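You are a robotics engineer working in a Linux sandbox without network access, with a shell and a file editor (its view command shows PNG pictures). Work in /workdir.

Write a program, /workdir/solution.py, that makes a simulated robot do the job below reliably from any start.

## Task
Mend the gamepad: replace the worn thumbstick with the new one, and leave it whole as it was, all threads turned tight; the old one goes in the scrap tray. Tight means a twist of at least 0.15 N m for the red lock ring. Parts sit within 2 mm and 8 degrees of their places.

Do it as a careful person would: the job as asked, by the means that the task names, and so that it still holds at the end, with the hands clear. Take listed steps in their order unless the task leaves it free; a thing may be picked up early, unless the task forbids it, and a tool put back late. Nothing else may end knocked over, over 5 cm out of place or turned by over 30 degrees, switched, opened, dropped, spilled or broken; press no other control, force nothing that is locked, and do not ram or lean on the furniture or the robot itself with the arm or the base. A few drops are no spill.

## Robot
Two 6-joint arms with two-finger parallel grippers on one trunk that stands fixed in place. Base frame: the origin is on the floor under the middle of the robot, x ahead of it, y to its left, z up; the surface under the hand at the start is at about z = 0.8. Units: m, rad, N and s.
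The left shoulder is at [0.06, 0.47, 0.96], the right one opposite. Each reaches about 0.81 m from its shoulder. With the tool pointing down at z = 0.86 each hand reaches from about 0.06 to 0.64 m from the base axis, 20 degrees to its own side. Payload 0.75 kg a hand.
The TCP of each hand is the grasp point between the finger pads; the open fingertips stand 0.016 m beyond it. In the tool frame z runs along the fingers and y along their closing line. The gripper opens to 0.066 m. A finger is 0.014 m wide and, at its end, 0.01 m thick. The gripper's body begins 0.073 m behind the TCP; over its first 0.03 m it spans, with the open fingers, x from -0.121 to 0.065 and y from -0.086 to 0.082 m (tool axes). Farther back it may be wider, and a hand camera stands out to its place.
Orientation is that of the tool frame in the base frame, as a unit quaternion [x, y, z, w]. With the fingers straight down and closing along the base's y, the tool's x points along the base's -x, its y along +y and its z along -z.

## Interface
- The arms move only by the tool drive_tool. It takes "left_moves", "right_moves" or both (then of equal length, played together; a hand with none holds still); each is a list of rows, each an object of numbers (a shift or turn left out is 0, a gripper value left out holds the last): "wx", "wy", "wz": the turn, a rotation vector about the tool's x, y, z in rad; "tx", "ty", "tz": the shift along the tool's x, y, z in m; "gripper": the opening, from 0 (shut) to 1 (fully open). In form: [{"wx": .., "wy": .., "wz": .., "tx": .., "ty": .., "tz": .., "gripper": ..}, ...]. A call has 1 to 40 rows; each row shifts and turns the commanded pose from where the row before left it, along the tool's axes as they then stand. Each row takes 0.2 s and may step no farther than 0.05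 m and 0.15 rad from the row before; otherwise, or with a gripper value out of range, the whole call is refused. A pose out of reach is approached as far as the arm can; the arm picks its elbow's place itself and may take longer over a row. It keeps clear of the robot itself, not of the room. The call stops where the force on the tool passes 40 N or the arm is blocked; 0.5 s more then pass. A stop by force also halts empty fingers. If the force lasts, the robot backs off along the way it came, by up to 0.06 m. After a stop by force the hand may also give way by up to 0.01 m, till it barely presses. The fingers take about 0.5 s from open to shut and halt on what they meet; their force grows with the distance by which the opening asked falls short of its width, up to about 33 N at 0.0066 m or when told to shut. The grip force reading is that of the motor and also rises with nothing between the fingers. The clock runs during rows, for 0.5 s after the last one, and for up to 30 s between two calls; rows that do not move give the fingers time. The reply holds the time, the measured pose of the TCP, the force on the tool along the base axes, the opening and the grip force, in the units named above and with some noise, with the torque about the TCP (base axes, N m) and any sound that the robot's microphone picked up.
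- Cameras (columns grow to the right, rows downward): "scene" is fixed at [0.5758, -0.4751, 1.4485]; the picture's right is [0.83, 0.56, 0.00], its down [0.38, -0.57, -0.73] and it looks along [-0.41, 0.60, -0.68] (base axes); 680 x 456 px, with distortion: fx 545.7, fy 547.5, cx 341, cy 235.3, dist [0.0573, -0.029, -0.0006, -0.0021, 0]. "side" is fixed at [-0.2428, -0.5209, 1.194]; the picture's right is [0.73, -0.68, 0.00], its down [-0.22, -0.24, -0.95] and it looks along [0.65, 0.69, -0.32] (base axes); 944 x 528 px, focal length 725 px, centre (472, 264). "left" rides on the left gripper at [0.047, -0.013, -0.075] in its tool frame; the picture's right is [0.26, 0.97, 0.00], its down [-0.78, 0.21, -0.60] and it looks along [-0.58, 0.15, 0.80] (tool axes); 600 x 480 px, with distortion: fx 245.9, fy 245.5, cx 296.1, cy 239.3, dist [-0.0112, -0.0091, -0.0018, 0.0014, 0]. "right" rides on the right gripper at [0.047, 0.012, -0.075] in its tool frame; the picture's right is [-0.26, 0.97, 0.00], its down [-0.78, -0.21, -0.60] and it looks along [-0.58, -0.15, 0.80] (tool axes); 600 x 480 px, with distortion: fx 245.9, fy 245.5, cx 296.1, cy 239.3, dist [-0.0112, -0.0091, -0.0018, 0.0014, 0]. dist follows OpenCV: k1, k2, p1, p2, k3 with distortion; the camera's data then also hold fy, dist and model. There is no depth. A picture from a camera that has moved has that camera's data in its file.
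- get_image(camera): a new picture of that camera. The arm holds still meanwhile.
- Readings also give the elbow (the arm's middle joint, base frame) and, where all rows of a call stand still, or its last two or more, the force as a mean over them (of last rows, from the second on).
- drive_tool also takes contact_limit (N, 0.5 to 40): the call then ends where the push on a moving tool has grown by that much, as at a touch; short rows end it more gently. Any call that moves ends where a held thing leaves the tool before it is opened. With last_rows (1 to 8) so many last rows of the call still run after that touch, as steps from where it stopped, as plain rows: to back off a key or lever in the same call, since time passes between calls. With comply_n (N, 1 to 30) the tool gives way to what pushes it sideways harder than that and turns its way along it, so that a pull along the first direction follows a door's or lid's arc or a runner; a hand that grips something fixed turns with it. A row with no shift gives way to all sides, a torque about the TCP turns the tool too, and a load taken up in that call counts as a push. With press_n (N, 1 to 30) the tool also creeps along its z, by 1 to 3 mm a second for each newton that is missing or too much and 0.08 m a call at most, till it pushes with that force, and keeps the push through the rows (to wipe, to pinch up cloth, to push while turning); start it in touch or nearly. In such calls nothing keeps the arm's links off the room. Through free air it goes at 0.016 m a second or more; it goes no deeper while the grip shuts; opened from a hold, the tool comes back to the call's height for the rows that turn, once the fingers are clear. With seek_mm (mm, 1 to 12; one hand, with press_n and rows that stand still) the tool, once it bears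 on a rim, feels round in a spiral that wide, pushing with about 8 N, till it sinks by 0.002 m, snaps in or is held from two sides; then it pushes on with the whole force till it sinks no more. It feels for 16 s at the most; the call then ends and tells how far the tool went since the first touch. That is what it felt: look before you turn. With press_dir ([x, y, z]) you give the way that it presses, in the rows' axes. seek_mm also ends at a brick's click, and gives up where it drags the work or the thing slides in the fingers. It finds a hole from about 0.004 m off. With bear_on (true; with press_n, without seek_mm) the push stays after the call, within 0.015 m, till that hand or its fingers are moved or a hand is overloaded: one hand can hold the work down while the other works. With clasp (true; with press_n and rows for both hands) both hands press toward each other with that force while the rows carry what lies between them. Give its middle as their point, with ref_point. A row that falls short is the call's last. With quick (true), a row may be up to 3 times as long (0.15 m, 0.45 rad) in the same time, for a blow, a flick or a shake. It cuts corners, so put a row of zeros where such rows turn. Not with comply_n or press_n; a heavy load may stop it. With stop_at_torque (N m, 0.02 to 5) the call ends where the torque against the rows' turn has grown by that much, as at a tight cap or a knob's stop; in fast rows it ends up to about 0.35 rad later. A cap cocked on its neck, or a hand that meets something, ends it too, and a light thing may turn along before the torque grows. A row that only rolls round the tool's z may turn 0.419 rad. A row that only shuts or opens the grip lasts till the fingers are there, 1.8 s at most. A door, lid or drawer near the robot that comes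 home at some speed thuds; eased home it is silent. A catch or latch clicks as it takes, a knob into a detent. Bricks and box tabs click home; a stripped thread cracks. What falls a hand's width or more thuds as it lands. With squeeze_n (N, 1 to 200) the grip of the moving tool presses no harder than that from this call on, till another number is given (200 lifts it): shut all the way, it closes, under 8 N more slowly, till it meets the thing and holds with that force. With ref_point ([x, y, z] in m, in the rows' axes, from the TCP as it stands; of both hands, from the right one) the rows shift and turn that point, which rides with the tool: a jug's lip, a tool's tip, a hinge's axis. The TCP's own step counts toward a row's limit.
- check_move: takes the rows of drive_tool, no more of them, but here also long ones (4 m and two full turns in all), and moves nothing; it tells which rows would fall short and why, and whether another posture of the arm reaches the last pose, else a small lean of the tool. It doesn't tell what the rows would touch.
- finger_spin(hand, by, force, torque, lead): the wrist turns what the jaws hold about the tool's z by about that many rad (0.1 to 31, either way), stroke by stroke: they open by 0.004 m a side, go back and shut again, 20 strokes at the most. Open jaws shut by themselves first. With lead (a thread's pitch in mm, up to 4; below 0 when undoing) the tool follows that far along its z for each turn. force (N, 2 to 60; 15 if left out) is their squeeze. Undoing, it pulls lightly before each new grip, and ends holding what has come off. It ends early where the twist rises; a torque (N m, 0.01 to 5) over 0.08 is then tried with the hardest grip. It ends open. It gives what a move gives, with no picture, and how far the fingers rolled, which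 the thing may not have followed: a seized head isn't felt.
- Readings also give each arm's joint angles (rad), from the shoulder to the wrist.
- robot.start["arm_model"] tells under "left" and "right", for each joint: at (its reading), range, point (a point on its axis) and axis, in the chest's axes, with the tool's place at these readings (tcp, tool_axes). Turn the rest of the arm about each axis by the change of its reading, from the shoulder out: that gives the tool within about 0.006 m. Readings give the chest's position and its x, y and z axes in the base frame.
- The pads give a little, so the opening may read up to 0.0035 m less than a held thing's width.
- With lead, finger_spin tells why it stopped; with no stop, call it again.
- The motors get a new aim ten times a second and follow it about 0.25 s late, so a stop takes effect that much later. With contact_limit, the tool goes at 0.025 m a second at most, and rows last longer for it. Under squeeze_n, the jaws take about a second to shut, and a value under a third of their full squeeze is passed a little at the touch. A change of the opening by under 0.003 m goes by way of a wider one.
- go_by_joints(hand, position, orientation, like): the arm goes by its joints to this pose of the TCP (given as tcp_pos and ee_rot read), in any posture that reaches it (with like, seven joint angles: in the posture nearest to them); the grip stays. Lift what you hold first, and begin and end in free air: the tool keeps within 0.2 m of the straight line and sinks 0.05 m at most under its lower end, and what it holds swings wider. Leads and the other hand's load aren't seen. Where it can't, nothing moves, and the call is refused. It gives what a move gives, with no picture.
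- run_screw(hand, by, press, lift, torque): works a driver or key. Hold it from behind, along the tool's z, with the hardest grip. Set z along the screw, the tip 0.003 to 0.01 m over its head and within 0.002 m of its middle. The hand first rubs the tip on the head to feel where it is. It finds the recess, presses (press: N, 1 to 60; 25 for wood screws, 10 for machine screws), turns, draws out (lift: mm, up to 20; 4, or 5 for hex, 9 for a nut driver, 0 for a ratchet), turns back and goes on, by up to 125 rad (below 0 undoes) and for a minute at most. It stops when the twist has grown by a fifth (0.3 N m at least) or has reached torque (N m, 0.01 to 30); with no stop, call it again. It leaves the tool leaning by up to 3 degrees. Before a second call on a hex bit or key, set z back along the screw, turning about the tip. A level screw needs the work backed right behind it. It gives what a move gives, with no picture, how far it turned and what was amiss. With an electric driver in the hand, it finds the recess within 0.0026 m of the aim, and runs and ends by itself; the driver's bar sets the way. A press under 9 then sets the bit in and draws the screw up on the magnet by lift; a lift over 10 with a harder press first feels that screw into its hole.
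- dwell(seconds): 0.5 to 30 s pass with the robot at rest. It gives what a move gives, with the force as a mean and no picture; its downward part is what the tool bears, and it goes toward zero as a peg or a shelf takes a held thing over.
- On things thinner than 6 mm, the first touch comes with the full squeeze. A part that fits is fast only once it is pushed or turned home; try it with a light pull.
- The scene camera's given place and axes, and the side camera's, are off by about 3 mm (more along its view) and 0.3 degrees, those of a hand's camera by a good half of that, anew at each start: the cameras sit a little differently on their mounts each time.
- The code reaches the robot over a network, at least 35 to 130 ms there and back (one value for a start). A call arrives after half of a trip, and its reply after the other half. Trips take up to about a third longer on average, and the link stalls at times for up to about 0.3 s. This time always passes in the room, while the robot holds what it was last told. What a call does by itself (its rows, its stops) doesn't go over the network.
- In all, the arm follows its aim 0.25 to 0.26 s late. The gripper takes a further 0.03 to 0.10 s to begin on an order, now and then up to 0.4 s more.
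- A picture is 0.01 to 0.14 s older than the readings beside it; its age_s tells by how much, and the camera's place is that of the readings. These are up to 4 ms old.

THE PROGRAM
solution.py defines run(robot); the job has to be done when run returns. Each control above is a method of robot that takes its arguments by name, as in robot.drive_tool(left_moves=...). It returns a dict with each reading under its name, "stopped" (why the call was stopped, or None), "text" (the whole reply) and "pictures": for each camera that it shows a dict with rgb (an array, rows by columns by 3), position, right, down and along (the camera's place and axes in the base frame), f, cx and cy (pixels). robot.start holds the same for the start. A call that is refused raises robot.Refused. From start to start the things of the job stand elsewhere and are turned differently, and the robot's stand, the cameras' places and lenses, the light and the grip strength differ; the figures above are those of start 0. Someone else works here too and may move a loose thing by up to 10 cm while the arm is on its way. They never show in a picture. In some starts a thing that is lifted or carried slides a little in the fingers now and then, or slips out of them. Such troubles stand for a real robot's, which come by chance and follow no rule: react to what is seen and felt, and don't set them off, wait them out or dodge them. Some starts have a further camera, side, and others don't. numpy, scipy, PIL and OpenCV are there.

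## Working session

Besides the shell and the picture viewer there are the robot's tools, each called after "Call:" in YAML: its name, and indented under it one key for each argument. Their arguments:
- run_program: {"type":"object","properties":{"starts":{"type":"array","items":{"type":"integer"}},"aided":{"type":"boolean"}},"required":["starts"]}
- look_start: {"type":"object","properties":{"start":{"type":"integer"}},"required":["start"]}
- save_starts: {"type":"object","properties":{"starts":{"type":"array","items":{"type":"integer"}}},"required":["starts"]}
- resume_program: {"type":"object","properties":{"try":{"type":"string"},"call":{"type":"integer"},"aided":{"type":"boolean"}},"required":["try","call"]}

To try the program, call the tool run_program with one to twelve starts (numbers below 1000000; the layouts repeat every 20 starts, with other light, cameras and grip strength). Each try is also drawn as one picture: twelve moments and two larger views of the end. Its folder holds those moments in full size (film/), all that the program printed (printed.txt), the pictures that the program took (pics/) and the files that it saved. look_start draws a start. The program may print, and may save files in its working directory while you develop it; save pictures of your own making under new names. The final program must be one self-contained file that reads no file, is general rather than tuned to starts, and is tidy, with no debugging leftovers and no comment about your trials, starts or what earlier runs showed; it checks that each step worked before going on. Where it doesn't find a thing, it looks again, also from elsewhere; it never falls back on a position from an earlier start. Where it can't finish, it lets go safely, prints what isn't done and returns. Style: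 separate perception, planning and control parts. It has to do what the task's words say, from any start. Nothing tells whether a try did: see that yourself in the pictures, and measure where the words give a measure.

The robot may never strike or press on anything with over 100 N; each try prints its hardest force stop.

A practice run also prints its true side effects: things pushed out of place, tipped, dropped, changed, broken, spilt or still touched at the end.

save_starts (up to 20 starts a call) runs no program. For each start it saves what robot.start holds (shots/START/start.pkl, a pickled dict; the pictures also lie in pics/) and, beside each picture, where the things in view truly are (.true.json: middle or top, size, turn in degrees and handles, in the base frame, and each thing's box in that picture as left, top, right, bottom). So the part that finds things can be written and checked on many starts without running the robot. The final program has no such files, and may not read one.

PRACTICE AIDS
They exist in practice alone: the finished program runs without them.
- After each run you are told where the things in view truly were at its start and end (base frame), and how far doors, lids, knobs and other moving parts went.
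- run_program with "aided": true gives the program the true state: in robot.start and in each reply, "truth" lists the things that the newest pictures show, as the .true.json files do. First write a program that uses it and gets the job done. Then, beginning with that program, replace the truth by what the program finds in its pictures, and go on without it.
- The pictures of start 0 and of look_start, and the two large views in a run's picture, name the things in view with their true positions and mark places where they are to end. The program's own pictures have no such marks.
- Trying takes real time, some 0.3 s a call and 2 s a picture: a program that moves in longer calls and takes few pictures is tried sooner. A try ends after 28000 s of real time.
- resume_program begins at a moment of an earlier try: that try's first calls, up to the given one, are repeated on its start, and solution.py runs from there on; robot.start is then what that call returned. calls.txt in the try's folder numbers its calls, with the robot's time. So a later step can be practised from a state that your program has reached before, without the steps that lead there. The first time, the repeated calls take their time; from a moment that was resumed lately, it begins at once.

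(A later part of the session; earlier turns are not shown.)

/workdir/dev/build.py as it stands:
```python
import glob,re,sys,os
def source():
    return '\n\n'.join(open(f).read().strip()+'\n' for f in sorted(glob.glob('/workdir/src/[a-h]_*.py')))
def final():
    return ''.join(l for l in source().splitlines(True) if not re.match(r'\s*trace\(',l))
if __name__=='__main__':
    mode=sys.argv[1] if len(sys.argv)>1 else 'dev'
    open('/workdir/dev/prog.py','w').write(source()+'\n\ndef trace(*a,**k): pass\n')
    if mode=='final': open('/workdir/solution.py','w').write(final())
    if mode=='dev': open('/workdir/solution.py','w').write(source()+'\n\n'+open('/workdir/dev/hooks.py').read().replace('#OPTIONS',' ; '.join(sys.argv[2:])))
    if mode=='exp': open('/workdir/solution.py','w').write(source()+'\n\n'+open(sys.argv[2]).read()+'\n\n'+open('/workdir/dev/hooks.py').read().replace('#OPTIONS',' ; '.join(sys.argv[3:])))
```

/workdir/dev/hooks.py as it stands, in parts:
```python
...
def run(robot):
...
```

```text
  File "solution.py", line 2212, in _dropping
    if DROPS and not any(abs(t['centre'][0]-0.424)+abs(t['centre'][1]-0.042)<0.002 for t in _L.start.get('truth') or []) and self.thing and _sys._getframe(1).f_code.co_name=='travel' and len(path)>2 and _D.get(_D['stage'],0)<DROPS:
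                     ~~~^^^^^^^^^^^^^^^^^^^^^^^^^^^^^^^^^^^^^^^^^^^^^^^^^^^^^^^^^^^^^^^^^^^^^^^^^^^^^^^^^^^^^^^^^^^^^^^^
  File "solution.py", line 2212, in <genexpr>
    if DROPS and not any(abs(t['centre'][0]-0.424)+abs(t['centre'][1]-0.042)<0.002 for t in _L.start.get('truth') or []) and self.thing and _sys._getframe(1).f_code.co_name=='travel' and len(path)>2 and _D.get(_D['stage'],0)<DROPS:
                             ~^^^^^^^^^^
KeyError: 'centre'
calls 1 pics 0 real 5 cpu 2 sim 2.9

start 306: the program ran to its end; ended at 3 s after 1 calls; force stops 0; side effects: none; picture: runs/051_start306/film.png
truly, at the start (base frame, m): new thumbstick middle [0.279, 0.014, 0.82], turned -87.0 degrees; red lock ring middle [0.363, 0.021, 0.835], turned -90.0 degrees; black oval cover middle [0.363, -0.005, 0.837], turned -90.0 degrees; worn thumbstick middle [0.363, 0.021, 0.836], turned -90.0 degrees; pad scrap top [0.332, -0.253, 0.804], turned -90.0 degrees; white trackball middle [0.404, 0.183, 0.818], turned -71.0 degrees; blue parts tray middle [0.404, 0.183, 0.808], turned -71.0 degrees; white gamepad middle [0.367, -0.005, 0.826], turned -90.0 degrees; spare part block middle [0.325, -0.157, 0.806], turned -90.0 degrees; scrap tray middle [0.332, -0.253, 0.811], turned -90.0 degrees; repair card middle [0.453, -0.21, 0.85], turned -87.0 degrees; kitchen scale tare button middle [0.564, 0.235, 0.819], slid to -0.0 (shut 0.0, open 0.002); steel parts dish middle [0.6, -0.23, 0.821], turned -90.0 degrees; grey resin ball cup middle [0.67, 0.12, 0.806], turned -90.0 degrees; kitchen scale middle [0.65, 0.29, 0.809], turned -90.0 degrees; cell tester key middle [0.688, -0.008, 0.818], slid to -0.0 (shut 0.0, open 0.002)
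truly, at the end (base frame, m): new thumbstick middle [0.279, 0.014, 0.82], turned -87.0 degrees; red lock ring middle [0.363, 0.021, 0.835], turned -90.0 degrees; black oval cover middle [0.363, -0.005, 0.837], turned -90.0 degrees; worn thumbstick middle [0.363, 0.021, 0.836], turned -90.0 degrees; pad scrap top [0.332, -0.253, 0.804], turned -90.0 degrees; white trackball middle [0.404, 0.183, 0.818], turned -71.0 degrees; blue parts tray middle [0.404, 0.183, 0.808], turned -71.0 degrees; white gamepad middle [0.367, -0.005, 0.826], turned -90.0 degrees; spare part block middle [0.325, -0.157, 0.806], turned -90.0 degrees; scrap tray middle [0.332, -0.253, 0.811], turned -90.0 degrees; repair card middle [0.453, -0.21, 0.85], turned -87.0 degrees; kitchen scale tare button middle [0.564, 0.235, 0.819], slid to -0.0 (shut 0.0, open 0.002); steel parts dish middle [0.6, -0.23, 0.821], turned -90.0 degrees; grey resin ball cup middle [0.67, 0.12, 0.806], turned -90.0 degrees; kitchen scale middle [0.65, 0.29, 0.809], turned -90.0 degrees; cell tester key middle [0.688, -0.008, 0.818], slid to -0.0 (shut 0.0, open 0.002)
truly, parts that move: kitchen scale tare button slides from 0 (shut) to 2 (open) mm: -0 at the start, -0 to -0 on the way, -0 at the end; cell tester key slides from 0 (shut) to 2 (open) mm: -0 at the start, -0 to -0 on the way, -0 at the end
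Traceback (most recent call last):
  File "solution.py", line 2225, in run
    try: _run(_L)
         ~~~~^^^^
  File "solution.py", line 2139, in run
    job.run()
    ~~~~~~~^^
  File "solution.py", line 2122, in run
    if not self.attempt(steps[0]):
           ~~~~~~~~~~~~^^^^^^^^^^
  File "solution.py", line 2097, in attempt
    step()
    ~~~~^^
  File "solution.py", line 1482, in look_round
    views = [first] + self.calibrate(self.rig.right) + self.calibrate(self.rig.left)
                      ~~~~~~~~~~~~~~^^^^^^^^^^^^^^^^
  File "solution.py", line 1452, in calibrate
    view, pose = self.look(arm, *station), np.eye(4)
                 ~~~~~~~~~^^^^^^^^^^^^^^^
  File "solution.py", line 1509, in look
    self.approach(arm, *station)
    ~~~~~~~~~~~~~^^^^^^^^^^^^^^^
  File "solution.py", line 1498, in approach
    self.rig.other(arm).park()
    ~~~~~~~~~~~~~~~~~~~~~~~~^^
  File "solution.py", line 1331, in park
    self.travel(self.resting)
    ~~~~~~~~~~~^^^^^^^^^^^^^^
  File "solution.py", line 1319, in travel
    self.follow(max(routes, key=lambda route: route[0])[1])
    ~~~~~~~~~~~^^^^^^^^^^^^^^^^^^^^^^^^^^^^^^^^^^^^^^^^^^^^
  File "solution.py", line 2212, in _dropping
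    if DROPS and not any(abs(t['centre'][0]-0.424)+abs(t['centre'][1]-0.042)<0.002 for t in _L.start.get('truth') or []) and self.thing and _sys._getframe(1).f_code.co_name=='travel' and len(path)>2 and _D.get(_D['stage'],0)<DROPS:
                     ~~~^^^^^^^^^^^^^^^^^^^^^^^^^^^^^^^^^^^^^^^^^^^^^^^^^^^^^^^^^^^^^^^^^^^^^^^^^^^^^^^^^^^^^^^^^^^^^^^^
  File "solution.py", line 2212, in <genexpr>
    if DROPS and not any(abs(t['centre'][0]-0.424)+abs(t['centre'][1]-0.042)<0.002 for t in _L.start.get('truth') or []) and self.thing and _sys._getframe(1).f_code.co_name=='travel' and len(path)>2 and _D.get(_D['stage'],0)<DROPS:
                             ~^^^^^^^^^^
KeyError: 'centre'
calls 1 pics 0 real 5 cpu 2 sim 3.0

start 307: the program ran to its end; ended at 3 s after 1 calls; force stops 0; side effects: none; picture: runs/051_start307/film.png
truly, at the start (base frame, m): new thumbstick middle [0.233, 0.086, 0.82], turned 49.0 degrees; red lock ring middle [0.313, 0.171, 0.835], turned -90.0 degrees; black oval cover middle [0.313, 0.145, 0.837], turned -90.0 degrees; worn thumbstick middle [0.313, 0.171, 0.836], turned -90.0 degrees; pad scrap top [0.282, -0.103, 0.804], turned -90.0 degrees; spare part block middle [0.275, -0.007, 0.806], turned -90.0 degrees; repair card middle [0.387, -0.072, 0.85], turned -90.0 degrees; scrap tray middle [0.282, -0.103, 0.811], turned -90.0 degrees; white gamepad middle [0.317, 0.145, 0.826], turned -90.0 degrees; steel parts dish middle [0.55, -0.08, 0.821], turned -90.0 degrees; white trackball middle [0.43, 0.261, 0.818], turned -87.0 degrees; blue parts tray middle [0.43, 0.261, 0.808], turned -87.0 degrees; kitchen scale tare button middle [0.514, 0.385, 0.819], slid to -0.0 (shut 0.0, open 0.002); white battery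 cell middle [0.629, 0.05, 0.807], turned -90.0 degrees; cell tester key middle [0.638, 0.142, 0.818], slid to -0.0 (shut 0.0, open 0.002); purple battery cell middle [0.659, 0.05, 0.807], turned -90.0 degrees
truly, at the end (base frame, m): new thumbstick middle [0.233, 0.086, 0.82], turned 49.0 degrees; red lock ring middle [0.313, 0.171, 0.835], turned -90.0 degrees; black oval cover middle [0.313, 0.145, 0.837], turned -90.0 degrees; worn thumbstick middle [0.313, 0.171, 0.836], turned -90.0 degrees; pad scrap top [0.282, -0.103, 0.804], turned -90.0 degrees; spare part block middle [0.275, -0.007, 0.806], turned -90.0 degrees; repair card middle [0.387, -0.072, 0.85], turned -90.0 degrees; scrap tray middle [0.282, -0.103, 0.811], turned -90.0 degrees; white gamepad middle [0.317, 0.145, 0.826], turned -90.0 degrees; steel parts dish middle [0.55, -0.08, 0.821], turned -90.0 degrees; white trackball middle [0.43, 0.261, 0.818], turned -87.0 degrees; blue parts tray middle [0.43, 0.261, 0.808], turned -87.0 degrees; kitchen scale tare button middle [0.514, 0.385, 0.819], slid to -0.0 (shut 0.0, open 0.002); white battery cell middle [0.629, 0.05, 0.807], turned -90.0 degrees; cell tester key middle [0.638, 0.142, 0.818], slid to -0.0 (shut 0.0, open 0.002); purple battery cell middle [0.659, 0.05, 0.807], turned -90.0 degrees
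truly, parts that move: kitchen scale tare button slides from 0 (shut) to 2 (open) mm: -0 at the start, -0 to -0 on the way, -0 at the end; cell tester key slides from 0 (shut) to 2 (open) mm: -0 at the start, -0 to -0 on the way, -0 at the end
Traceback (most recent call last):
  File "solution.py", line 2225, in run
    try: _run(_L)
         ~~~~^^^^
  File "solution.py", line 2139, in run
    job.run()
    ~~~~~~~^^
  File "solution.py", line 2122, in run
    if not self.attempt(steps[0]):
           ~~~~~~~~~~~~^^^^^^^^^^
  File "solution.py", line 2097, in attempt
    step()
    ~~~~^^
  File "solution.py", line 1482, in look_round
    views = [first] + self.calibrate(self.rig.right) + self.calibrate(self.rig.left)
                      ~~~~~~~~~~~~~~^^^^^^^^^^^^^^^^
  File "solution.py", line 1452, in calibrate
    view, pose = self.look(arm, *station), np.eye(4)
                 ~~~~~~~~~^^^^^^^^^^^^^^^
  File "solution.py", line 1509, in look
    self.approach(arm, *station)
    ~~~~~~~~~~~~~^^^^^^^^^^^^^^^
  File "solution.py", line 1498, in approach
    self.rig.other(arm).park()
    ~~~~~~~~~~~~~~~~~~~~~~~~^^
  File "solution.py", line 1331, in park
    self.travel(self.resting)
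    ~~~~~~~~~~~^^^^^^^^^^^^^^
  File "solution.py", line 1319, in travel
    self.follow(max(routes, key=lambda route: route[0])[1])
    ~~~~~~~~~~~^^^^^^^^^^^^^^^^^^^^^^^^^^^^^^^^^^^^^^^^^^^^
  File "solution.py", line 2212, in _dropping
    if DROPS and not any(abs(t['centre'][0]-0.424)+abs(t['centre'][1]-0.042)<0.002 for t in _L.start.get('truth') or []) and self.thing and _sys._getframe(1).f_code.co_name=='travel' and len(path)>2 and _D.get(_D['stage'],0)<DROPS:
                     ~~~^^^^^^^^^^^^^^^^^^^^^^^^^^^^^^^^^^^^^^^^^^^^^^^^^^^^^^^^^^^^^^^^^^^^^^^^^^^^^^^^^^^^^^^^^^^^^^^^
  File "solution.py", line 2212, in <genexpr>
    if DROPS and not any(abs(t['centre'][0]-0.424)+abs(t['centre'][1]-0.042)<0.002 for t in _L.start.get('truth') or []) and self.thing and _sys._getframe(1).f_code.co_name=='travel' and len(path)>2 and _D.get(_D['stage'],0)<DROPS:
                             ~^^^^^^^^^^
KeyError: 'centre'
calls 1 pics 0 real 6 cpu 2 sim 3.0

start 308: the program ran to its end; ended at 3 s after 1 calls; force stops 0; side effects: none; picture: runs/051_start308/film.png
truly, at the start (base frame, m): new thumbstick middle [0.255, -0.1, 0.825], turned -80.0 degrees; red lock ring middle [0.313, 0.071, 0.835], turned -90.0 degrees; black oval cover middle [0.313, 0.045, 0.837], turned -90.0 degrees; worn thumbstick middle [0.313, 0.071, 0.836], turned -90.0 degrees; pad scrap top [0.282, -0.203, 0.804], turned -90.0 degrees; white gamepad middle [0.317, 0.045, 0.826], turned -90.0 degrees; white trackball middle [0.361, 0.188, 0.818], turned -103.0 degrees; blue parts tray middle [0.361, 0.188, 0.808], turned -103.0 degrees; repair card middle [0.404, -0.16, 0.85], turned -90.0 degrees; scrap tray middle [0.282, -0.203, 0.811], turned -90.0 degrees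; spare part block middle [0.255, -0.1, 0.806], turned -80.0 degrees; kitchen scale tare button middle [0.514, 0.285, 0.819], slid to -0.0 (shut 0.0, open 0.002); grey resin ball cup middle [0.62, 0.17, 0.806], turned -90.0 degrees; cell tester key middle [0.638, 0.042, 0.818], slid to -0.0 (shut 0.0, open 0.002); steel parts dish middle [0.55, -0.18, 0.821], turned -90.0 degrees; sprung contact middle [0.669, 0.095, 0.824], slid to -0.0 (shut 0.0, open 0.005)
truly, at the end (base frame, m): new thumbstick middle [0.255, -0.1, 0.825], turned -80.0 degrees; red lock ring middle [0.313, 0.071, 0.835], turned -90.0 degrees; black oval cover middle [0.313, 0.045, 0.837], turned -90.0 degrees; worn thumbstick middle [0.313, 0.071, 0.836], turned -90.0 degrees; pad scrap top [0.282, -0.203, 0.804], turned -90.0 degrees; white gamepad middle [0.317, 0.045, 0.826], turned -90.0 degrees; white trackball middle [0.361, 0.188, 0.818], turned -103.0 degrees; blue parts tray middle [0.361, 0.188, 0.808], turned -103.0 degrees; repair card middle [0.404, -0.16, 0.85], turned -90.0 degrees; scrap tray middle [0.282, -0.203, 0.811], turned -90.0 degrees; spare part block middle [0.255, -0.1, 0.806], turned -80.0 degrees; kitchen scale tare button middle [0.514, 0.285, 0.819], slid to -0.0 (shut 0.0, open 0.002); grey resin ball cup middle [0.62, 0.17, 0.806], turned -90.0 degrees; cell tester key middle [0.638, 0.042, 0.818], slid to -0.0 (shut 0.0, open 0.002); steel parts dish middle [0.55, -0.18, 0.821], turned -90.0 degrees; sprung contact middle [0.669, 0.095, 0.824], slid to -0.0 (shut 0.0, open 0.005)
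truly, parts that move: kitchen scale tare button slides from 0 (shut) to 2 (open) mm: -0 at the start, -0 to -0 on the way, -0 at the end; cell tester key slides from 0 (shut) to 2 (open) mm: -0 at the start, -0 to -0 on the way, -0 at the end; sprung contact slides from 0 (shut) to 5 (open) mm: -0 at the start, -0 to -0 on the way, -0 at the end
Traceback (most recent call last):
  File "solution.py", line 2225, in run
    try: _run(_L)
         ~~~~^^^^
  File "solution.py", line 2139, in run
    job.run()
    ~~~~~~~^^
  File "solution.py", line 2122, in run
    if not self.attempt(steps[0]):
           ~~~~~~~~~~~~^^^^^^^^^^
  File "solution.py", line 2097, in attempt
    step()
    ~~~~^^
  File "solution.py", line 1482, in look_round
    views = [first] + self.calibrate(self.rig.right) + self.calibrate(self.rig.left)
                      ~~~~~~~~~~~~~~^^^^^^^^^^^^^^^^
  File "solution.py", line 1452, in calibrate
    view, pose = self.look(arm, *station), np.eye(4)
                 ~~~~~~~~~^^^^^^^^^^^^^^^
  File "solution.py", line 1509, in look
    self.approach(arm, *station)
    ~~~~~~~~~~~~~^^^^^^^^^^^^^^^
  File "solution.py", line 1498, in approach
    self.rig.other(arm).park()
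    ~~~~~~~~~~~~~~~~~~~~~~~~^^
  File "solution.py", line 1331, in park
    self.travel(self.resting)
    ~~~~~~~~~~~^^^^^^^^^^^^^^
  File "solution.py", line 1319, in travel
    self.follow(max(routes, key=lambda route: route[0])[1])
    ~~~~~~~~~~~^^^^^^^^^^^^^^^^^^^^^^^^^^^^^^^^^^^^^^^^^^^^
  File "solution.py", line 2212, in _dropping
    if DROPS and not any(abs(t['centre'][0]-0.424)+abs(t['centre'][1]-0.042)<0.002 for t in _L.start.get('truth') or []) and self.thing and _sys._getframe(1).f_code.co_name=='travel' and len(path)>2 and _D.get(_D['stage'],0)<DROPS:
                     ~~~^^^^^^^^^^^^^^^^^^^^^^^^^^^^^^^^^^^^^^^^^^^^^^^^^^^^^^^^^^^^^^^^^^^^^^^^^^^^^^^^^^^^^^^^^^^^^^^^
  File "solution.py", line 2212, in <genexpr>
    if DROPS and not any(abs(t['centre'][0]-0.424)+abs(t['centre'][1]-0.042)<0.002 for t in _L.start.get('truth') or []) and self.thing and _sys._getframe(1).f_code.co_name=='travel' and len(path)>2 and _D.get(_D['stage'],0)<DROPS:
                             ~^^^^^^^^^^
KeyError: 'centre'
calls 1 pics 0 real 5 cpu 2 sim 2.9

start 309: the program ran to its end; ended at 3 s after 1 calls; force stops 0; side effects: none; picture: runs/051_start309/film.png
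truly, at the start (base frame, m): new thumbstick middle [0.384, 0.223, 0.82], turned 54.0 degrees; red lock ring middle [0.363, 0.121, 0.835], turned -90.0 degrees; black oval cover middle [0.363, 0.095, 0.837], turned -90.0 degrees; worn thumbstick middle [0.363, 0.121, 0.836], turned -90.0 degrees; pad scrap top [0.332, -0.153, 0.804], turned -90.0 degrees; repair card middle [0.445, -0.109, 0.85], turned -85.0 degrees; spare part block middle [0.325, -0.057, 0.806], turned -90.0 degrees; scrap tray middle [0.332, -0.153, 0.811], turned -90.0 degrees; white gamepad middle [0.367, 0.095, 0.826], turned -90.0 degrees; white trackball middle [0.362, 0.292, 0.818], turned -102.0 degrees; blue parts tray middle [0.362, 0.292, 0.808], turned -102.0 degrees; steel parts dish middle [0.6, -0.13, 0.821], turned -90.0 degrees; kitchen scale tare button middle [0.564, 0.335, 0.819], slid to -0.0 (shut 0.0, open 0.002); white battery cell middle [0.679, 0.0, 0.807], turned -90.0 degrees; purple battery cell middle [0.709, 0.0, 0.807], turned -90.0 degrees; cell tester key middle [0.688, 0.092, 0.818], slid to -0.0 (shut 0.0, open 0.002)
truly, at the end (base frame, m): new thumbstick middle [0.384, 0.223, 0.82], turned 54.0 degrees; red lock ring middle [0.363, 0.121, 0.835], turned -90.0 degrees; black oval cover middle [0.363, 0.095, 0.837], turned -90.0 degrees; worn thumbstick middle [0.363, 0.121, 0.836], turned -90.0 degrees; pad scrap top [0.332, -0.153, 0.804], turned -90.0 degrees; repair card middle [0.445, -0.109, 0.85], turned -85.0 degrees; spare part block middle [0.325, -0.057, 0.806], turned -90.0 degrees; scrap tray middle [0.332, -0.153, 0.811], turned -90.0 degrees; white gamepad middle [0.367, 0.095, 0.826], turned -90.0 degrees; white trackball middle [0.362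, 0.292, 0.818], turned -102.0 degrees; blue parts tray middle [0.362, 0.292, 0.808], turned -102.0 degrees; steel parts dish middle [0.6, -0.13, 0.821], turned -90.0 degrees; kitchen scale tare button middle [0.564, 0.335, 0.819], slid to -0.0 (shut 0.0, open 0.002); white battery cell middle [0.679, 0.0, 0.807], turned -90.0 degrees; purple battery cell middle [0.709, 0.0, 0.807], turned -90.0 degrees; cell tester key middle [0.688, 0.092, 0.818], slid to -0.0 (shut 0.0, open 0.002)
truly, parts that move: kitchen scale tare button slides from 0 (shut) to 2 (open) mm: -0 at the start, -0 to -0 on the way, -0 at the end; cell tester key slides from 0 (shut) to 2 (open) mm: -0 at the start, -0 to -0 on the way, -0 at the end
Traceback (most recent call last):
  File "solution.py", line 2225, in run
    try: _run(_L)
         ~~~~^^^^
  File "solution.py", line 2139, in run
    job.run()
    ~~~~~~~^^
  File "solution.py", line 2122, in run
    if not self.attempt(steps[0]):
           ~~~~~~~~~~~~^^^^^^^^^^
  File "solution.py", line 2097, in attempt
    step()
    ~~~~^^
  File "solution.py", line 1482, in look_round
    views = [first] + self.calibrate(self.rig.right) + self.calibrate(self.rig.left)
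                      ~~~~~~~~~~~~~~^^^^^^^^^^^^^^^^
  File "solution.py", line 1452, in calibrate
    view, pose = self.look(arm, *station), np.eye(4)
                 ~~~~~~~~~^^^^^^^^^^^^^^^
  File "solution.py", line 1509, in look
    self.approach(arm, *station)
    ~~~~~~~~~~~~~^^^^^^^^^^^^^^^
  File "solution.py", line 1498, in approach
    self.rig.other(arm).park()
    ~~~~~~~~~~~~~~~~~~~~~~~~^^
  File "solution.py", line 1331, in park
    self.travel(self.resting)
    ~~~~~~~~~~~^^^^^^^^^^^^^^
  File "solution.py", line 1319, in travel
    self.follow(max(routes, key=lambda route: route[0])[1])
    ~~~~~~~~~~~^^^^^^^^^^^^^^^^^^^^^^^^^^^^^^^^^^^^^^^^^^^^
  File "solution.py", line 2212, in _dropping
    if DROPS and not any(abs(t['centre'][0]-0.424)+abs(t['centre'][1]-0.042)<0.002 for t in _L.start.get('truth') or []) and self.thing and _sys._getframe(1).f_code.co_name=='travel' and len(path)>2 and _D.get(_D['stage'],0)<DROPS:
                     ~~~^^^^^^^^^^^^^^^^^^^^^^^^^^^^^^^^^^^^^^^^^^^^^^^^^^^^^^^^^^^^^^^^^^^^^^^^^^^^^^^^^^^^^^^^^^^^^^^^
  File "solution.py", line 2212, in <genexpr>
    if DROPS and not any(abs(t['centre'][0]-0.424)+abs(t['centre'][1]-0.042)<0.002 for t in _L.start.get('truth') or []) and self.thing and _sys._getframe(1).f_code.co_name=='travel' and len(path)>2 and _D.get(_D['stage'],0)<DROPS:
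                             ~^^^^^^^^^^
KeyError: 'centre'
calls 1 pics 0 real 6 cpu 2 sim 3.0

start 310: the program ran to its end; ended at 3 s after 1 calls; force stops 0; side effects: none; picture: runs/051_start310/film.png
truly, at the start (base frame, m): new thumbstick middle [0.247, -0.018, 0.82], turned 125.0 degrees; red lock ring middle [0.313, 0.121, 0.835], turned -90.0 degrees; black oval cover middle [0.313, 0.095, 0.837], turned -90.0 degrees; worn thumbstick middle [0.313, 0.121, 0.836], turned -90.0 degrees; pad scrap top [0.282, -0.153, 0.804], turned -90.0 degrees; repair card middle [0.407, -0.112, 0.85], turned -92.0 degrees; scrap tray middle [0.282, -0.153, 0.811], turned -90.0 degrees; spare part block middle [0.275, -0.057, 0.806], turned -90.0 degrees; white gamepad middle [0.317, 0.095, 0.826], turned -90.0 degrees; steel parts dish middle [0.55, -0.13, 0.821], turned -90.0 degrees; white trackball middle [0.44, 0.185, 0.818], turned -114.0 degrees; blue parts tray middle [0.44, 0.185, 0.808], turned -114.0 degrees; kitchen scale tare button middle [0.514, 0.335, 0.819], slid to -0.0 (shut 0.0, open 0.002); white battery cell middle [0.629, 0.0, 0.807], turned -90.0 degrees; purple battery cell middle [0.659, 0.0, 0.807], turned -90.0 degrees; lab beaker middle [0.71, -0.145, 0.847], turned -90.0 degrees
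truly, at the end (base frame, m): new thumbstick middle [0.247, -0.018, 0.82], turned 125.0 degrees; red lock ring middle [0.313, 0.121, 0.835], turned -90.0 degrees; black oval cover middle [0.313, 0.095, 0.837], turned -90.0 degrees; worn thumbstick middle [0.313, 0.121, 0.836], turned -90.0 degrees; pad scrap top [0.282, -0.153, 0.804], turned -90.0 degrees; repair card middle [0.407, -0.112, 0.85], turned -92.0 degrees; scrap tray middle [0.282, -0.153, 0.811], turned -90.0 degrees; spare part block middle [0.275, -0.057, 0.806], turned -90.0 degrees; white gamepad middle [0.317, 0.095, 0.826], turned -90.0 degrees; steel parts dish middle [0.55, -0.13, 0.821], turned -90.0 degrees; white trackball middle [0.44, 0.185, 0.818], turned -114.0 degrees; blue parts tray middle [0.44, 0.185, 0.808], turned -114.0 degrees; kitchen scale tare button middle [0.514, 0.335, 0.819], slid to -0.0 (shut 0.0, open 0.002); white battery cell middle [0.629, 0.0, 0.807], turned -90.0 degrees; purple battery cell middle [0.659, 0.0, 0.807], turned -90.0 degrees; lab beaker middle [0.71, -0.145, 0.847], turned -90.0 degrees
truly, parts that move: kitchen scale tare button slides from 0 (shut) to 2 (open) mm: -0 at the start, -0 to -0 on the way, -0 at the end
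Traceback (most recent call last):
  File "solution.py", line 2225, in run
    try: _run(_L)
         ~~~~^^^^
  File "solution.py", line 2139, in run
    job.run()
    ~~~~~~~^^
  File "solution.py", line 2122, in run
    if not self.attempt(steps[0]):
           ~~~~~~~~~~~~^^^^^^^^^^
  File "solution.py", line 2097, in attempt
    step()
    ~~~~^^
  File "solution.py", line 1482, in look_round
    views = [first] + self.calibrate(self.rig.right) + self.calibrate(self.rig.left)
                      ~~~~~~~~~~~~~~^^^^^^^^^^^^^^^^
  File "solution.py", line 1452, in calibrate
    view, pose = self.look(arm, *station), np.eye(4)
                 ~~~~~~~~~^^^^^^^^^^^^^^^
  File "solution.py", line 1509, in look
    self.approach(arm, *station)
    ~~~~~~~~~~~~~^^^^^^^^^^^^^^^
  File "solution.py", line 1498, in approach
    self.rig.other(arm).park()
    ~~~~~~~~~~~~~~~~~~~~~~~~^^
  File "solution.py", line 1331, in park
    self.travel(self.resting)
    ~~~~~~~~~~~^^^^^^^^^^^^^^
  File "solution.py", line 1319, in travel
    self.follow(max(routes, key=lambda route: route[0])[1])
    ~~~~~~~~~~~^^^^^^^^^^^^^^^^^^^^^^^^^^^^^^^^^^^^^^^^^^^^
  File "solution.py", line 2212, in _dropping
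    if DROPS and not any(abs(t['centre'][0]-0.424)+abs(t['centre'][1]-0.042)<0.002 for t in _L.start.get('truth') or []) and self.thing and _sys._getframe(1).f_code.co_name=='travel' and len(path)>2 and _D.get(_D['stage'],0)<DROPS:
                     ~~~^^^^^^^^^^^^^^^^^^^^^^^^^^^^^^^^^^^^^^^^^^^^^^^^^^^^^^^^^^^^^^^^^^^^^^^^^^^^^^^^^^^^^^^^^^^^^^^^
  File "solution.py", line 2212, in <genexpr>
    if DROPS and not any(abs(t['centre'][0]-0.424)+abs(t['centre'][1]-0.042)<0.002 for t in _L.start.get('truth') or []) and self.thing and _sys._getframe(1).f_code.co_name=='travel' and len(path)>2 and _D.get(_D['stage'],0)<DROPS:
                             ~^^^^^^^^^^
KeyError: 'centre'
calls 1 pics 0 real 5 cpu 2 sim 2.9

start 311: the program ran to its end; ended at 3 s after 1 calls; force stops 0; side effects: none; picture: runs/051_start311/film.png
truly, at the start (base frame, m): new thumbstick middle [0.549, 0.056, 0.82], turned -82.0 degrees; red lock ring middle [0.413, 0.121, 0.835], turned -90.0 degrees; black oval cover middle [0.413, 0.095, 0.837], turned -90.0 degrees; worn thumbstick middle [0.413, 0.121, 0.836], turned -90.0 degrees; pad scrap top [0.382, -0.153, 0.804], turned -90.0 degrees; spare part block middle [0.375, -0.057, 0.806], turned -90.0 degrees; scrap tray middle [0.382, -0.153, 0.811], turned -90.0 degrees; repair card middle [0.501, -0.117, 0.85], turned -84.0 degrees; white gamepad middle [0.417, 0.095, 0.826], turned -90.0 degrees; steel parts dish middle [0.65, -0.13, 0.821], turned -90.0 degrees; white trackball middle [0.517, 0.282, 0.818], turned -56.0 degrees; blue parts tray middle [0.517, 0.282, 0.808], turned -56.0 degrees; white battery cell middle [0.729, 0.0, 0.807], turned -90.0 degrees
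truly, at the end (base frame, m): new thumbstick middle [0.549, 0.056, 0.82], turned -82.0 degrees; red lock ring middle [0.413, 0.121, 0.835], turned -90.0 degrees; black oval cover middle [0.413, 0.095, 0.837], turned -90.0 degrees; worn thumbstick middle [0.413, 0.121, 0.836], turned -90.0 degrees; pad scrap top [0.382, -0.153, 0.804], turned -90.0 degrees; spare part block middle [0.375, -0.057, 0.806], turned -90.0 degrees; scrap tray middle [0.382, -0.153, 0.811], turned -90.0 degrees; repair card middle [0.501, -0.117, 0.85], turned -84.0 degrees; white gamepad middle [0.417, 0.095, 0.826], turned -90.0 degrees; steel parts dish middle [0.65, -0.13, 0.821], turned -90.0 degrees; white trackball middle [0.517, 0.282, 0.818], turned -56.0 degrees; blue parts tray middle [0.517, 0.282, 0.808], turned -56.0 degrees; white battery cell middle [0.729, 0.0, 0.807], turned -90.0 degrees
Traceback (most recent call last):
  File "solution.py", line 2225, in run
    try: _run(_L)
         ~~~~^^^^
  File "solution.py", line 2139, in run
    job.run()
    ~~~~~~~^^
  File "solution.py", line 2122, in run
    if not self.attempt(steps[0]):
           ~~~~~~~~~~~~^^^^^^^^^^
  File "solution.py", line 2097, in attempt
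    step()
    ~~~~^^
  File "solution.py", line 1482, in look_round
    views = [first] + self.calibrate(self.rig.right) + self.calibrate(self.rig.left)
                      ~~~~~~~~~~~~~~^^^^^^^^^^^^^^^^
  File "solution.py", line 1452, in calibrate
    view, pose = self.look(arm, *station), np.eye(4)
                 ~~~~~~~~~^^^^^^^^^^^^^^^
  File "solution.py", line 1509, in look
    self.approach(arm, *station)
    ~~~~~~~~~~~~~^^^^^^^^^^^^^^^
  File "solution.py", line 1498, in approach
    self.rig.other(arm).park()
    ~~~~~~~~~~~~~~~~~~~~~~~~^^
  File "solution.py", line 1331, in park
    self.travel(self.resting)
    ~~~~~~~~~~~^^^^^^^^^^^^^^
  File "solution.py", line 1319, in travel
    self.follow(max(routes, key=lambda route: route[0])[1])
    ~~~~~~~~~~~^^^^^^^^^^^^^^^^^^^^^^^^^^^^^^^^^^^^^^^^^^^^
  File "solution.py", line 2212, in _dropping
    if DROPS and not any(abs(t['centre'][0]-0.424)+abs(t['centre'][1]-0.042)<0.002 for t in _L.start.get('truth') or []) and self.thing and _sys._getframe(1).f_code.co_name=='travel' and len(path)>2 and _D.get(_D['stage'],0)<DROPS:
                     ~~~^^^^^^^^^^^^^^^^^^^^^^^^^^^^^^^^^^^^^^^^^^^^^^^^^^^^^^^^^^^^^^^^^^^^^^^^^^^^^^^^^^^^^^^^^^^^^^^^
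  File "solution.py", line 2212, in <genexpr>
    if DROPS and not any(abs(t['centre'][0]-0.424)+abs(t['centre'][1]-0.042)<0.002 for t in _L.start.get('truth') or []) and self.thing and _sys._getframe(1).f_code.co_name=='travel' and len(path)>2 and _D.get(_D['stage'],0)<DROPS:
                             ~^^^^^^^^^^
KeyError: 'centre'
calls 1 pics 0 real 5 cpu 2 sim 2.9
```

```bash
cd /workdir; sed -i "s/    if DROPS and not any(abs(t\['centre'\]\[0\]-0.424).* or \[\]) and self.thing and/    if DROPS and self.thing and/" dev/hooks.py; grep -n "if DROPS" dev/hooks.py | cut -c1-160
python dev/build.py dev DROPS=1 "REPLAY='051_start295'" UPTO=9999 OFFLINE=True; OMP_NUM_THREADS=1 timeout 300 python -c "import solution; solution.run(None)" 2>&1 | tail -8 | cut -c1-200; python dev/build.py dev DROPS=1; grep -n "^DROPS\|^REPLAY" solution.py
```

```text
71:    if DROPS and self.thing and _sys._getframe(1).f_code.co_name=='travel' and len(path)>2 and _D.get(_D['stage'],0)<DROPS:
72    l [-0.6 -4.1 84. ] h89 l1 err [-1.6  0.  -4.1]  F [ 3.1 -4.5 -2.3] op51.1 
73    l [-0.1 -3.5 85.9] h89 l1 err [-1.1  0.6 -2.2]  F [ 0.9  0.  -2.4] op51.1 
74  pic left
74   fit cover 0.85 367 [ 0.1 -3.  66.9] h-0.8 s1.1 [-0.   0.  -0.1  0.   0.2 -0. ]
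75 REPLAY DIFFERS at 75 drive_tool drive_tool
75    l [134.8  44.8  72.3] h90 l1 err [104.3  42.5 -11.2]  F [-1.2  1.4  0.1] op51.1 
75 DROP cover [134.7  45.4  53.3] h0.1 s0.3
76 REPLAY DIFFERS at 76 get_image drive_tool
2144:DROPS=0; REPLAY=None; UPTO=0; OFFLINE=False; STOP=None
2145:DROPS=1
```

Call:
run_program:
  starts: [301,302,303,304,305,306,307,308,309,310,311,312]
  aided: true

```text
start 301: the program ran to its end; ended at 573 s after 325 calls; force stops 0; side effects: pad worn was dropped, not set down; picture: runs/052_start301/film.png
truly, at the start (base frame, m): new thumbstick middle [0.22, -0.003, 0.82], turned -125.0 degrees; red lock ring middle [0.313, 0.121, 0.835], turned -90.0 degrees; black oval cover middle [0.313, 0.095, 0.837], turned -90.0 degrees; worn thumbstick middle [0.313, 0.121, 0.836], turned -90.0 degrees; pad scrap top [0.282, -0.153, 0.804], turned -90.0 degrees; spare part block middle [0.275, -0.057, 0.806], turned -90.0 degrees; repair card middle [0.404, -0.109, 0.85], turned -84.0 degrees; scrap tray middle [0.282, -0.153, 0.811], turned -90.0 degrees; white gamepad middle [0.317, 0.095, 0.826], turned -90.0 degrees; white trackball middle [0.333, 0.306, 0.818], turned -95.0 degrees; blue parts tray middle [0.333, 0.306, 0.808], turned -95.0 degrees; kitchen scale tare button middle [0.514, 0.335, 0.819], slid to -0.0 (shut 0.0, open 0.002); steel parts dish middle [0.55, -0.13, 0.821], turned -90.0 degrees; grey resin ball cup middle [0.62, 0.22, 0.806], turned -90.0 degrees; cell tester key middle [0.638, 0.092, 0.818], slid to -0.0 (shut 0.0, open 0.002); sprung contact middle [0.669, 0.145, 0.824], slid to -0.0 (shut 0.0, open 0.005)
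truly, at the end (base frame, m): new thumbstick middle [0.22, -0.003, 0.82], turned -125.0 degrees; red lock ring middle [0.421, 0.229, 0.804], turned 170.0 degrees; black oval cover middle [0.434, 0.118, 0.806], turned -90.0 degrees; worn thumbstick middle [0.337, -0.044, 0.81], turned 2.0 degrees; pad scrap top [0.282, -0.153, 0.804], turned -90.0 degrees; white trackball middle [0.333, 0.306, 0.818], turned -95.0 degrees; blue parts tray middle [0.333, 0.306, 0.808], turned -95.0 degrees; scrap tray middle [0.282, -0.153, 0.811], turned -90.0 degrees; kitchen scale tare button middle [0.514, 0.335, 0.819], slid to -0.0 (shut 0.0, open 0.002); white gamepad middle [0.316, 0.096, 0.826], turned -89.0 degrees; repair card middle [0.404, -0.109, 0.85], turned -84.0 degrees; spare part block middle [0.275, -0.057, 0.806], turned -90.0 degrees; kitchen scale middle [0.6, 0.39, 0.809], turned -90.0 degrees; gamepad back shell middle [0.525, 0.637, 0.821], turned -90.0 degrees
truly, parts that move: kitchen scale tare button slides from 0 (shut) to 2 (open) mm: -0 at the start, -0 to -0 on the way, -0 at the end; cell tester key slides from 0 (shut) to 2 (open) mm: -0 at the start, -0 to -0 on the way, -0 at the end; sprung contact slides from 0 (shut) to 5 (open) mm: -0 at the start, -0 to -0 on the way, -0 at the end
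remove cover: injected: the held thing left the tool
remove ring: injected: the held thing left the tool
scrap worn stick: injected: the held thing left the tool
scrap worn stick: the worn thumbstick is not in the tray
scrap worn stick: no hand can take the worn thumbstick to its place
scrap worn stick: no hand can take the worn thumbstick to its place
scrap worn stick: no hand can take the worn thumbstick to its place
scrap worn stick: no hand can take the worn thumbstick to its place
scrap worn stick: no hand can take the worn thumbstick to its place
scrap worn stick: no hand can take the worn thumbstick to its place
scrap worn stick: no hand can take the worn thumbstick to its place
Not done: scrap worn stick, plug in new stick, screw ring tight, press cover on.
calls 325 pics 52 real 1139 cpu 149 sim 572.5

start 302: the program ran to its end; ended at 1576 s after 973 calls; force stops 0; side effects: none; picture: runs/052_start302/film.png
truly, at the start (base frame, m): new thumbstick middle [0.326, -0.065, 0.81], turned 124.0 degrees; red lock ring middle [0.313, 0.121, 0.835], turned -90.0 degrees; black oval cover middle [0.313, 0.095, 0.837], turned -90.0 degrees; worn thumbstick middle [0.313, 0.121, 0.836], turned -90.0 degrees; pad scrap top [0.282, -0.153, 0.804], turned -90.0 degrees; spare part block middle [0.275, -0.057, 0.806], turned -90.0 degrees; repair card middle [0.396, -0.115, 0.85], turned -92.0 degrees; scrap tray middle [0.282, -0.153, 0.811], turned -90.0 degrees; white gamepad middle [0.317, 0.095, 0.826], turned -90.0 degrees; white trackball middle [0.346, 0.311, 0.818], turned -64.0 degrees; blue parts tray middle [0.346, 0.311, 0.808], turned -64.0 degrees; steel parts dish middle [0.55, -0.13, 0.821], turned -90.0 degrees;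 kitchen scale tare button middle [0.514, 0.335, 0.819], slid to -0.0 (shut 0.0, open 0.002); white battery cell middle [0.629, 0.0, 0.807], turned -90.0 degrees; grey resin ball cup middle [0.62, 0.22, 0.806], turned -90.0 degrees; purple battery cell middle [0.659, 0.0, 0.807], turned -90.0 degrees
truly, at the end (base frame, m): new thumbstick middle [0.313, 0.122, 0.836], turned 89.0 degrees; red lock ring middle [0.293, 0.223, 0.804], turned 147.0 degrees; black oval cover middle [0.435, 0.121, 0.806], turned -87.0 degrees; worn thumbstick middle [0.392, 0.099, 0.817], turned 49.0 degrees; pad scrap top [0.282, -0.153, 0.804], turned -90.0 degrees; white trackball middle [0.346, 0.311, 0.818], turned -64.0 degrees; blue parts tray middle [0.346, 0.311, 0.808], turned -64.0 degrees; scrap tray middle [0.282, -0.153, 0.811], turned -90.0 degrees; kitchen scale tare button middle [0.514, 0.335, 0.819], slid to -0.0 (shut 0.0, open 0.002); white gamepad middle [0.316, 0.095, 0.826], turned -90.0 degrees; repair card middle [0.396, -0.115, 0.85], turned -92.0 degrees; spare part block middle [0.275, -0.057, 0.806], turned -90.0 degrees; kitchen scale middle [0.6, 0.39, 0.809], turned -90.0 degrees; gamepad back shell middle [0.525, 0.637, 0.821], turned -90.0 degrees
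truly, parts that move: kitchen scale tare button slides from 0 (shut) to 2 (open) mm: -0 at the start, -0 to -0 on the way, -0 at the end; cell tester key slides from 0 (shut) to 2 (open) mm: -0 at the start, -0 to -0 on the way, -0 at the end; sprung contact slides from 0 (shut) to 5 (open) mm: -0 at the start, -0 to -0 on the way, -0 at the end; curing time dial turns from 0 (shut) to 180 (open) degrees: 0 at the start, 0 to 0 on the way, 0 at the end
remove cover: injected: the held thing left the tool
remove ring: injected: the held thing left the tool
scrap worn stick: injected: the held thing left the tool
scrap worn stick: the worn thumbstick was not found
scrap worn stick: the worn thumbstick was not found
scrap worn stick: the worn thumbstick was not found
scrap worn stick: the worn thumbstick is not in the tray
plug in new stick: the new thumbstick is not seen where it was
plug in new stick: injected: the held thing left the tool
plug in new stick: the new thumbstick did not stay on its seat
screw ring tight: injected: the held thing left the tool
screw ring tight: something is in the way of the fingers at the lock ring
screw ring tight: the lock ring is not seen where it was
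screw ring tight: something is in the way of the fingers at the lock ring
screw ring tight: something is in the way of the fingers at the lock ring
screw ring tight: something is in the way of the fingers at the lock ring
screw ring tight: something is in the way of the fingers at the lock ring
screw ring tight: something is in the way of the fingers at the lock ring
screw ring tight: something is in the way of the fingers at the lock ring
Not done: screw ring tight, press cover on.
calls 973 pics 176 real 3520 cpu 656 sim 1576.2

start 303: the program ran to its end; ended at 727 s after 419 calls; force stops 0; side effects: none; picture: runs/052_start303/film.png
truly, at the start (base frame, m): new thumbstick middle [0.387, 0.081, 0.82], turned 93.0 degrees; red lock ring middle [0.413, 0.221, 0.835], turned -90.0 degrees; black oval cover middle [0.413, 0.195, 0.837], turned -90.0 degrees; worn thumbstick middle [0.413, 0.221, 0.836], turned -90.0 degrees; pad scrap top [0.382, -0.053, 0.804], turned -90.0 degrees; scrap tray middle [0.382, -0.053, 0.811], turned -90.0 degrees; spare part block middle [0.375, 0.043, 0.806], turned -90.0 degrees; repair card middle [0.499, -0.013, 0.85], turned -92.0 degrees; white gamepad middle [0.417, 0.195, 0.826], turned -90.0 degrees; steel parts dish middle [0.65, -0.03, 0.821], turned -90.0 degrees; white trackball middle [0.52, 0.374, 0.818], turned -118.0 degrees; blue parts tray middle [0.52, 0.374, 0.808], turned -118.0 degrees; kitchen scale tare button middle [0.614, 0.435, 0.819], slid to -0.0 (shut 0.0, open 0.002)
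truly, at the end (base frame, m): new thumbstick middle [0.421, 0.084, 0.81], turned 96.0 degrees; red lock ring middle [0.414, 0.344, 0.804], turned -171.0 degrees; black oval cover middle [0.548, 0.241, 0.806], turned -90.0 degrees; worn thumbstick middle [0.433, 0.054, 0.81], turned 87.0 degrees; pad scrap top [0.382, -0.053, 0.804], turned -90.0 degrees; white gamepad middle [0.416, 0.194, 0.826], turned -90.0 degrees; white trackball middle [0.52, 0.374, 0.818], turned -118.0 degrees; blue parts tray middle [0.52, 0.374, 0.808], turned -118.0 degrees; kitchen scale tare button middle [0.614, 0.435, 0.819], slid to -0.0 (shut 0.0, open 0.002)
truly, parts that move: kitchen scale tare button slides from 0 (shut) to 2 (open) mm: -0 at the start, -0 to -0 on the way, -0 at the end; cell tester key slides from 0 (shut) to 2 (open) mm: -0 at the start, -0 to -0 on the way, -0 at the end; sprung contact slides from 0 (shut) to 5 (open) mm: -0 at the start, -0 to -0 on the way, -0 at the end
remove cover: injected: the held thing left the tool
remove ring: injected: the held thing left the tool
scrap worn stick: injected: the held thing left the tool
scrap worn stick: the worn thumbstick is not in the tray
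scrap worn stick: no hand can take the worn thumbstick to its place
scrap worn stick: no hand can take the worn thumbstick to its place
scrap worn stick: no hand can take the worn thumbstick to its place
scrap worn stick: the worn thumbstick is not seen where it was
scrap worn stick: the worn thumbstick is not in the tray
scrap worn stick: the worn thumbstick is not seen where it was
scrap worn stick: the worn thumbstick was not found
Not done: scrap worn stick, plug in new stick, screw ring tight, press cover on.
calls 419 pics 77 real 1503 cpu 198 sim 726.6

start 304: the program ran to its end; ended at 1266 s after 638 calls; force stops 0; side effects: none; picture: runs/052_start304/film.png
truly, at the start (base frame, m): new thumbstick middle [0.342, -0.071, 0.82], turned -45.0 degrees; red lock ring middle [0.413, 0.071, 0.835], turned -90.0 degrees; black oval cover middle [0.413, 0.045, 0.837], turned -90.0 degrees; worn thumbstick middle [0.413, 0.071, 0.836], turned -90.0 degrees; pad scrap top [0.382, -0.203, 0.804], turned -90.0 degrees; spare part block middle [0.375, -0.107, 0.806], turned -90.0 degrees; scrap tray middle [0.382, -0.203, 0.811], turned -90.0 degrees; white gamepad middle [0.417, 0.045, 0.826], turned -90.0 degrees; repair card middle [0.504, -0.16, 0.85], turned -90.0 degrees; white trackball middle [0.497, 0.199, 0.818], turned -89.0 degrees; blue parts tray middle [0.497, 0.199, 0.808], turned -89.0 degrees; steel parts dish middle [0.65, -0.18, 0.821], turned -90.0 degrees; kitchen scale tare button middle [0.614, 0.285, 0.819], slid to -0.0 (shut 0.0, open 0.002)
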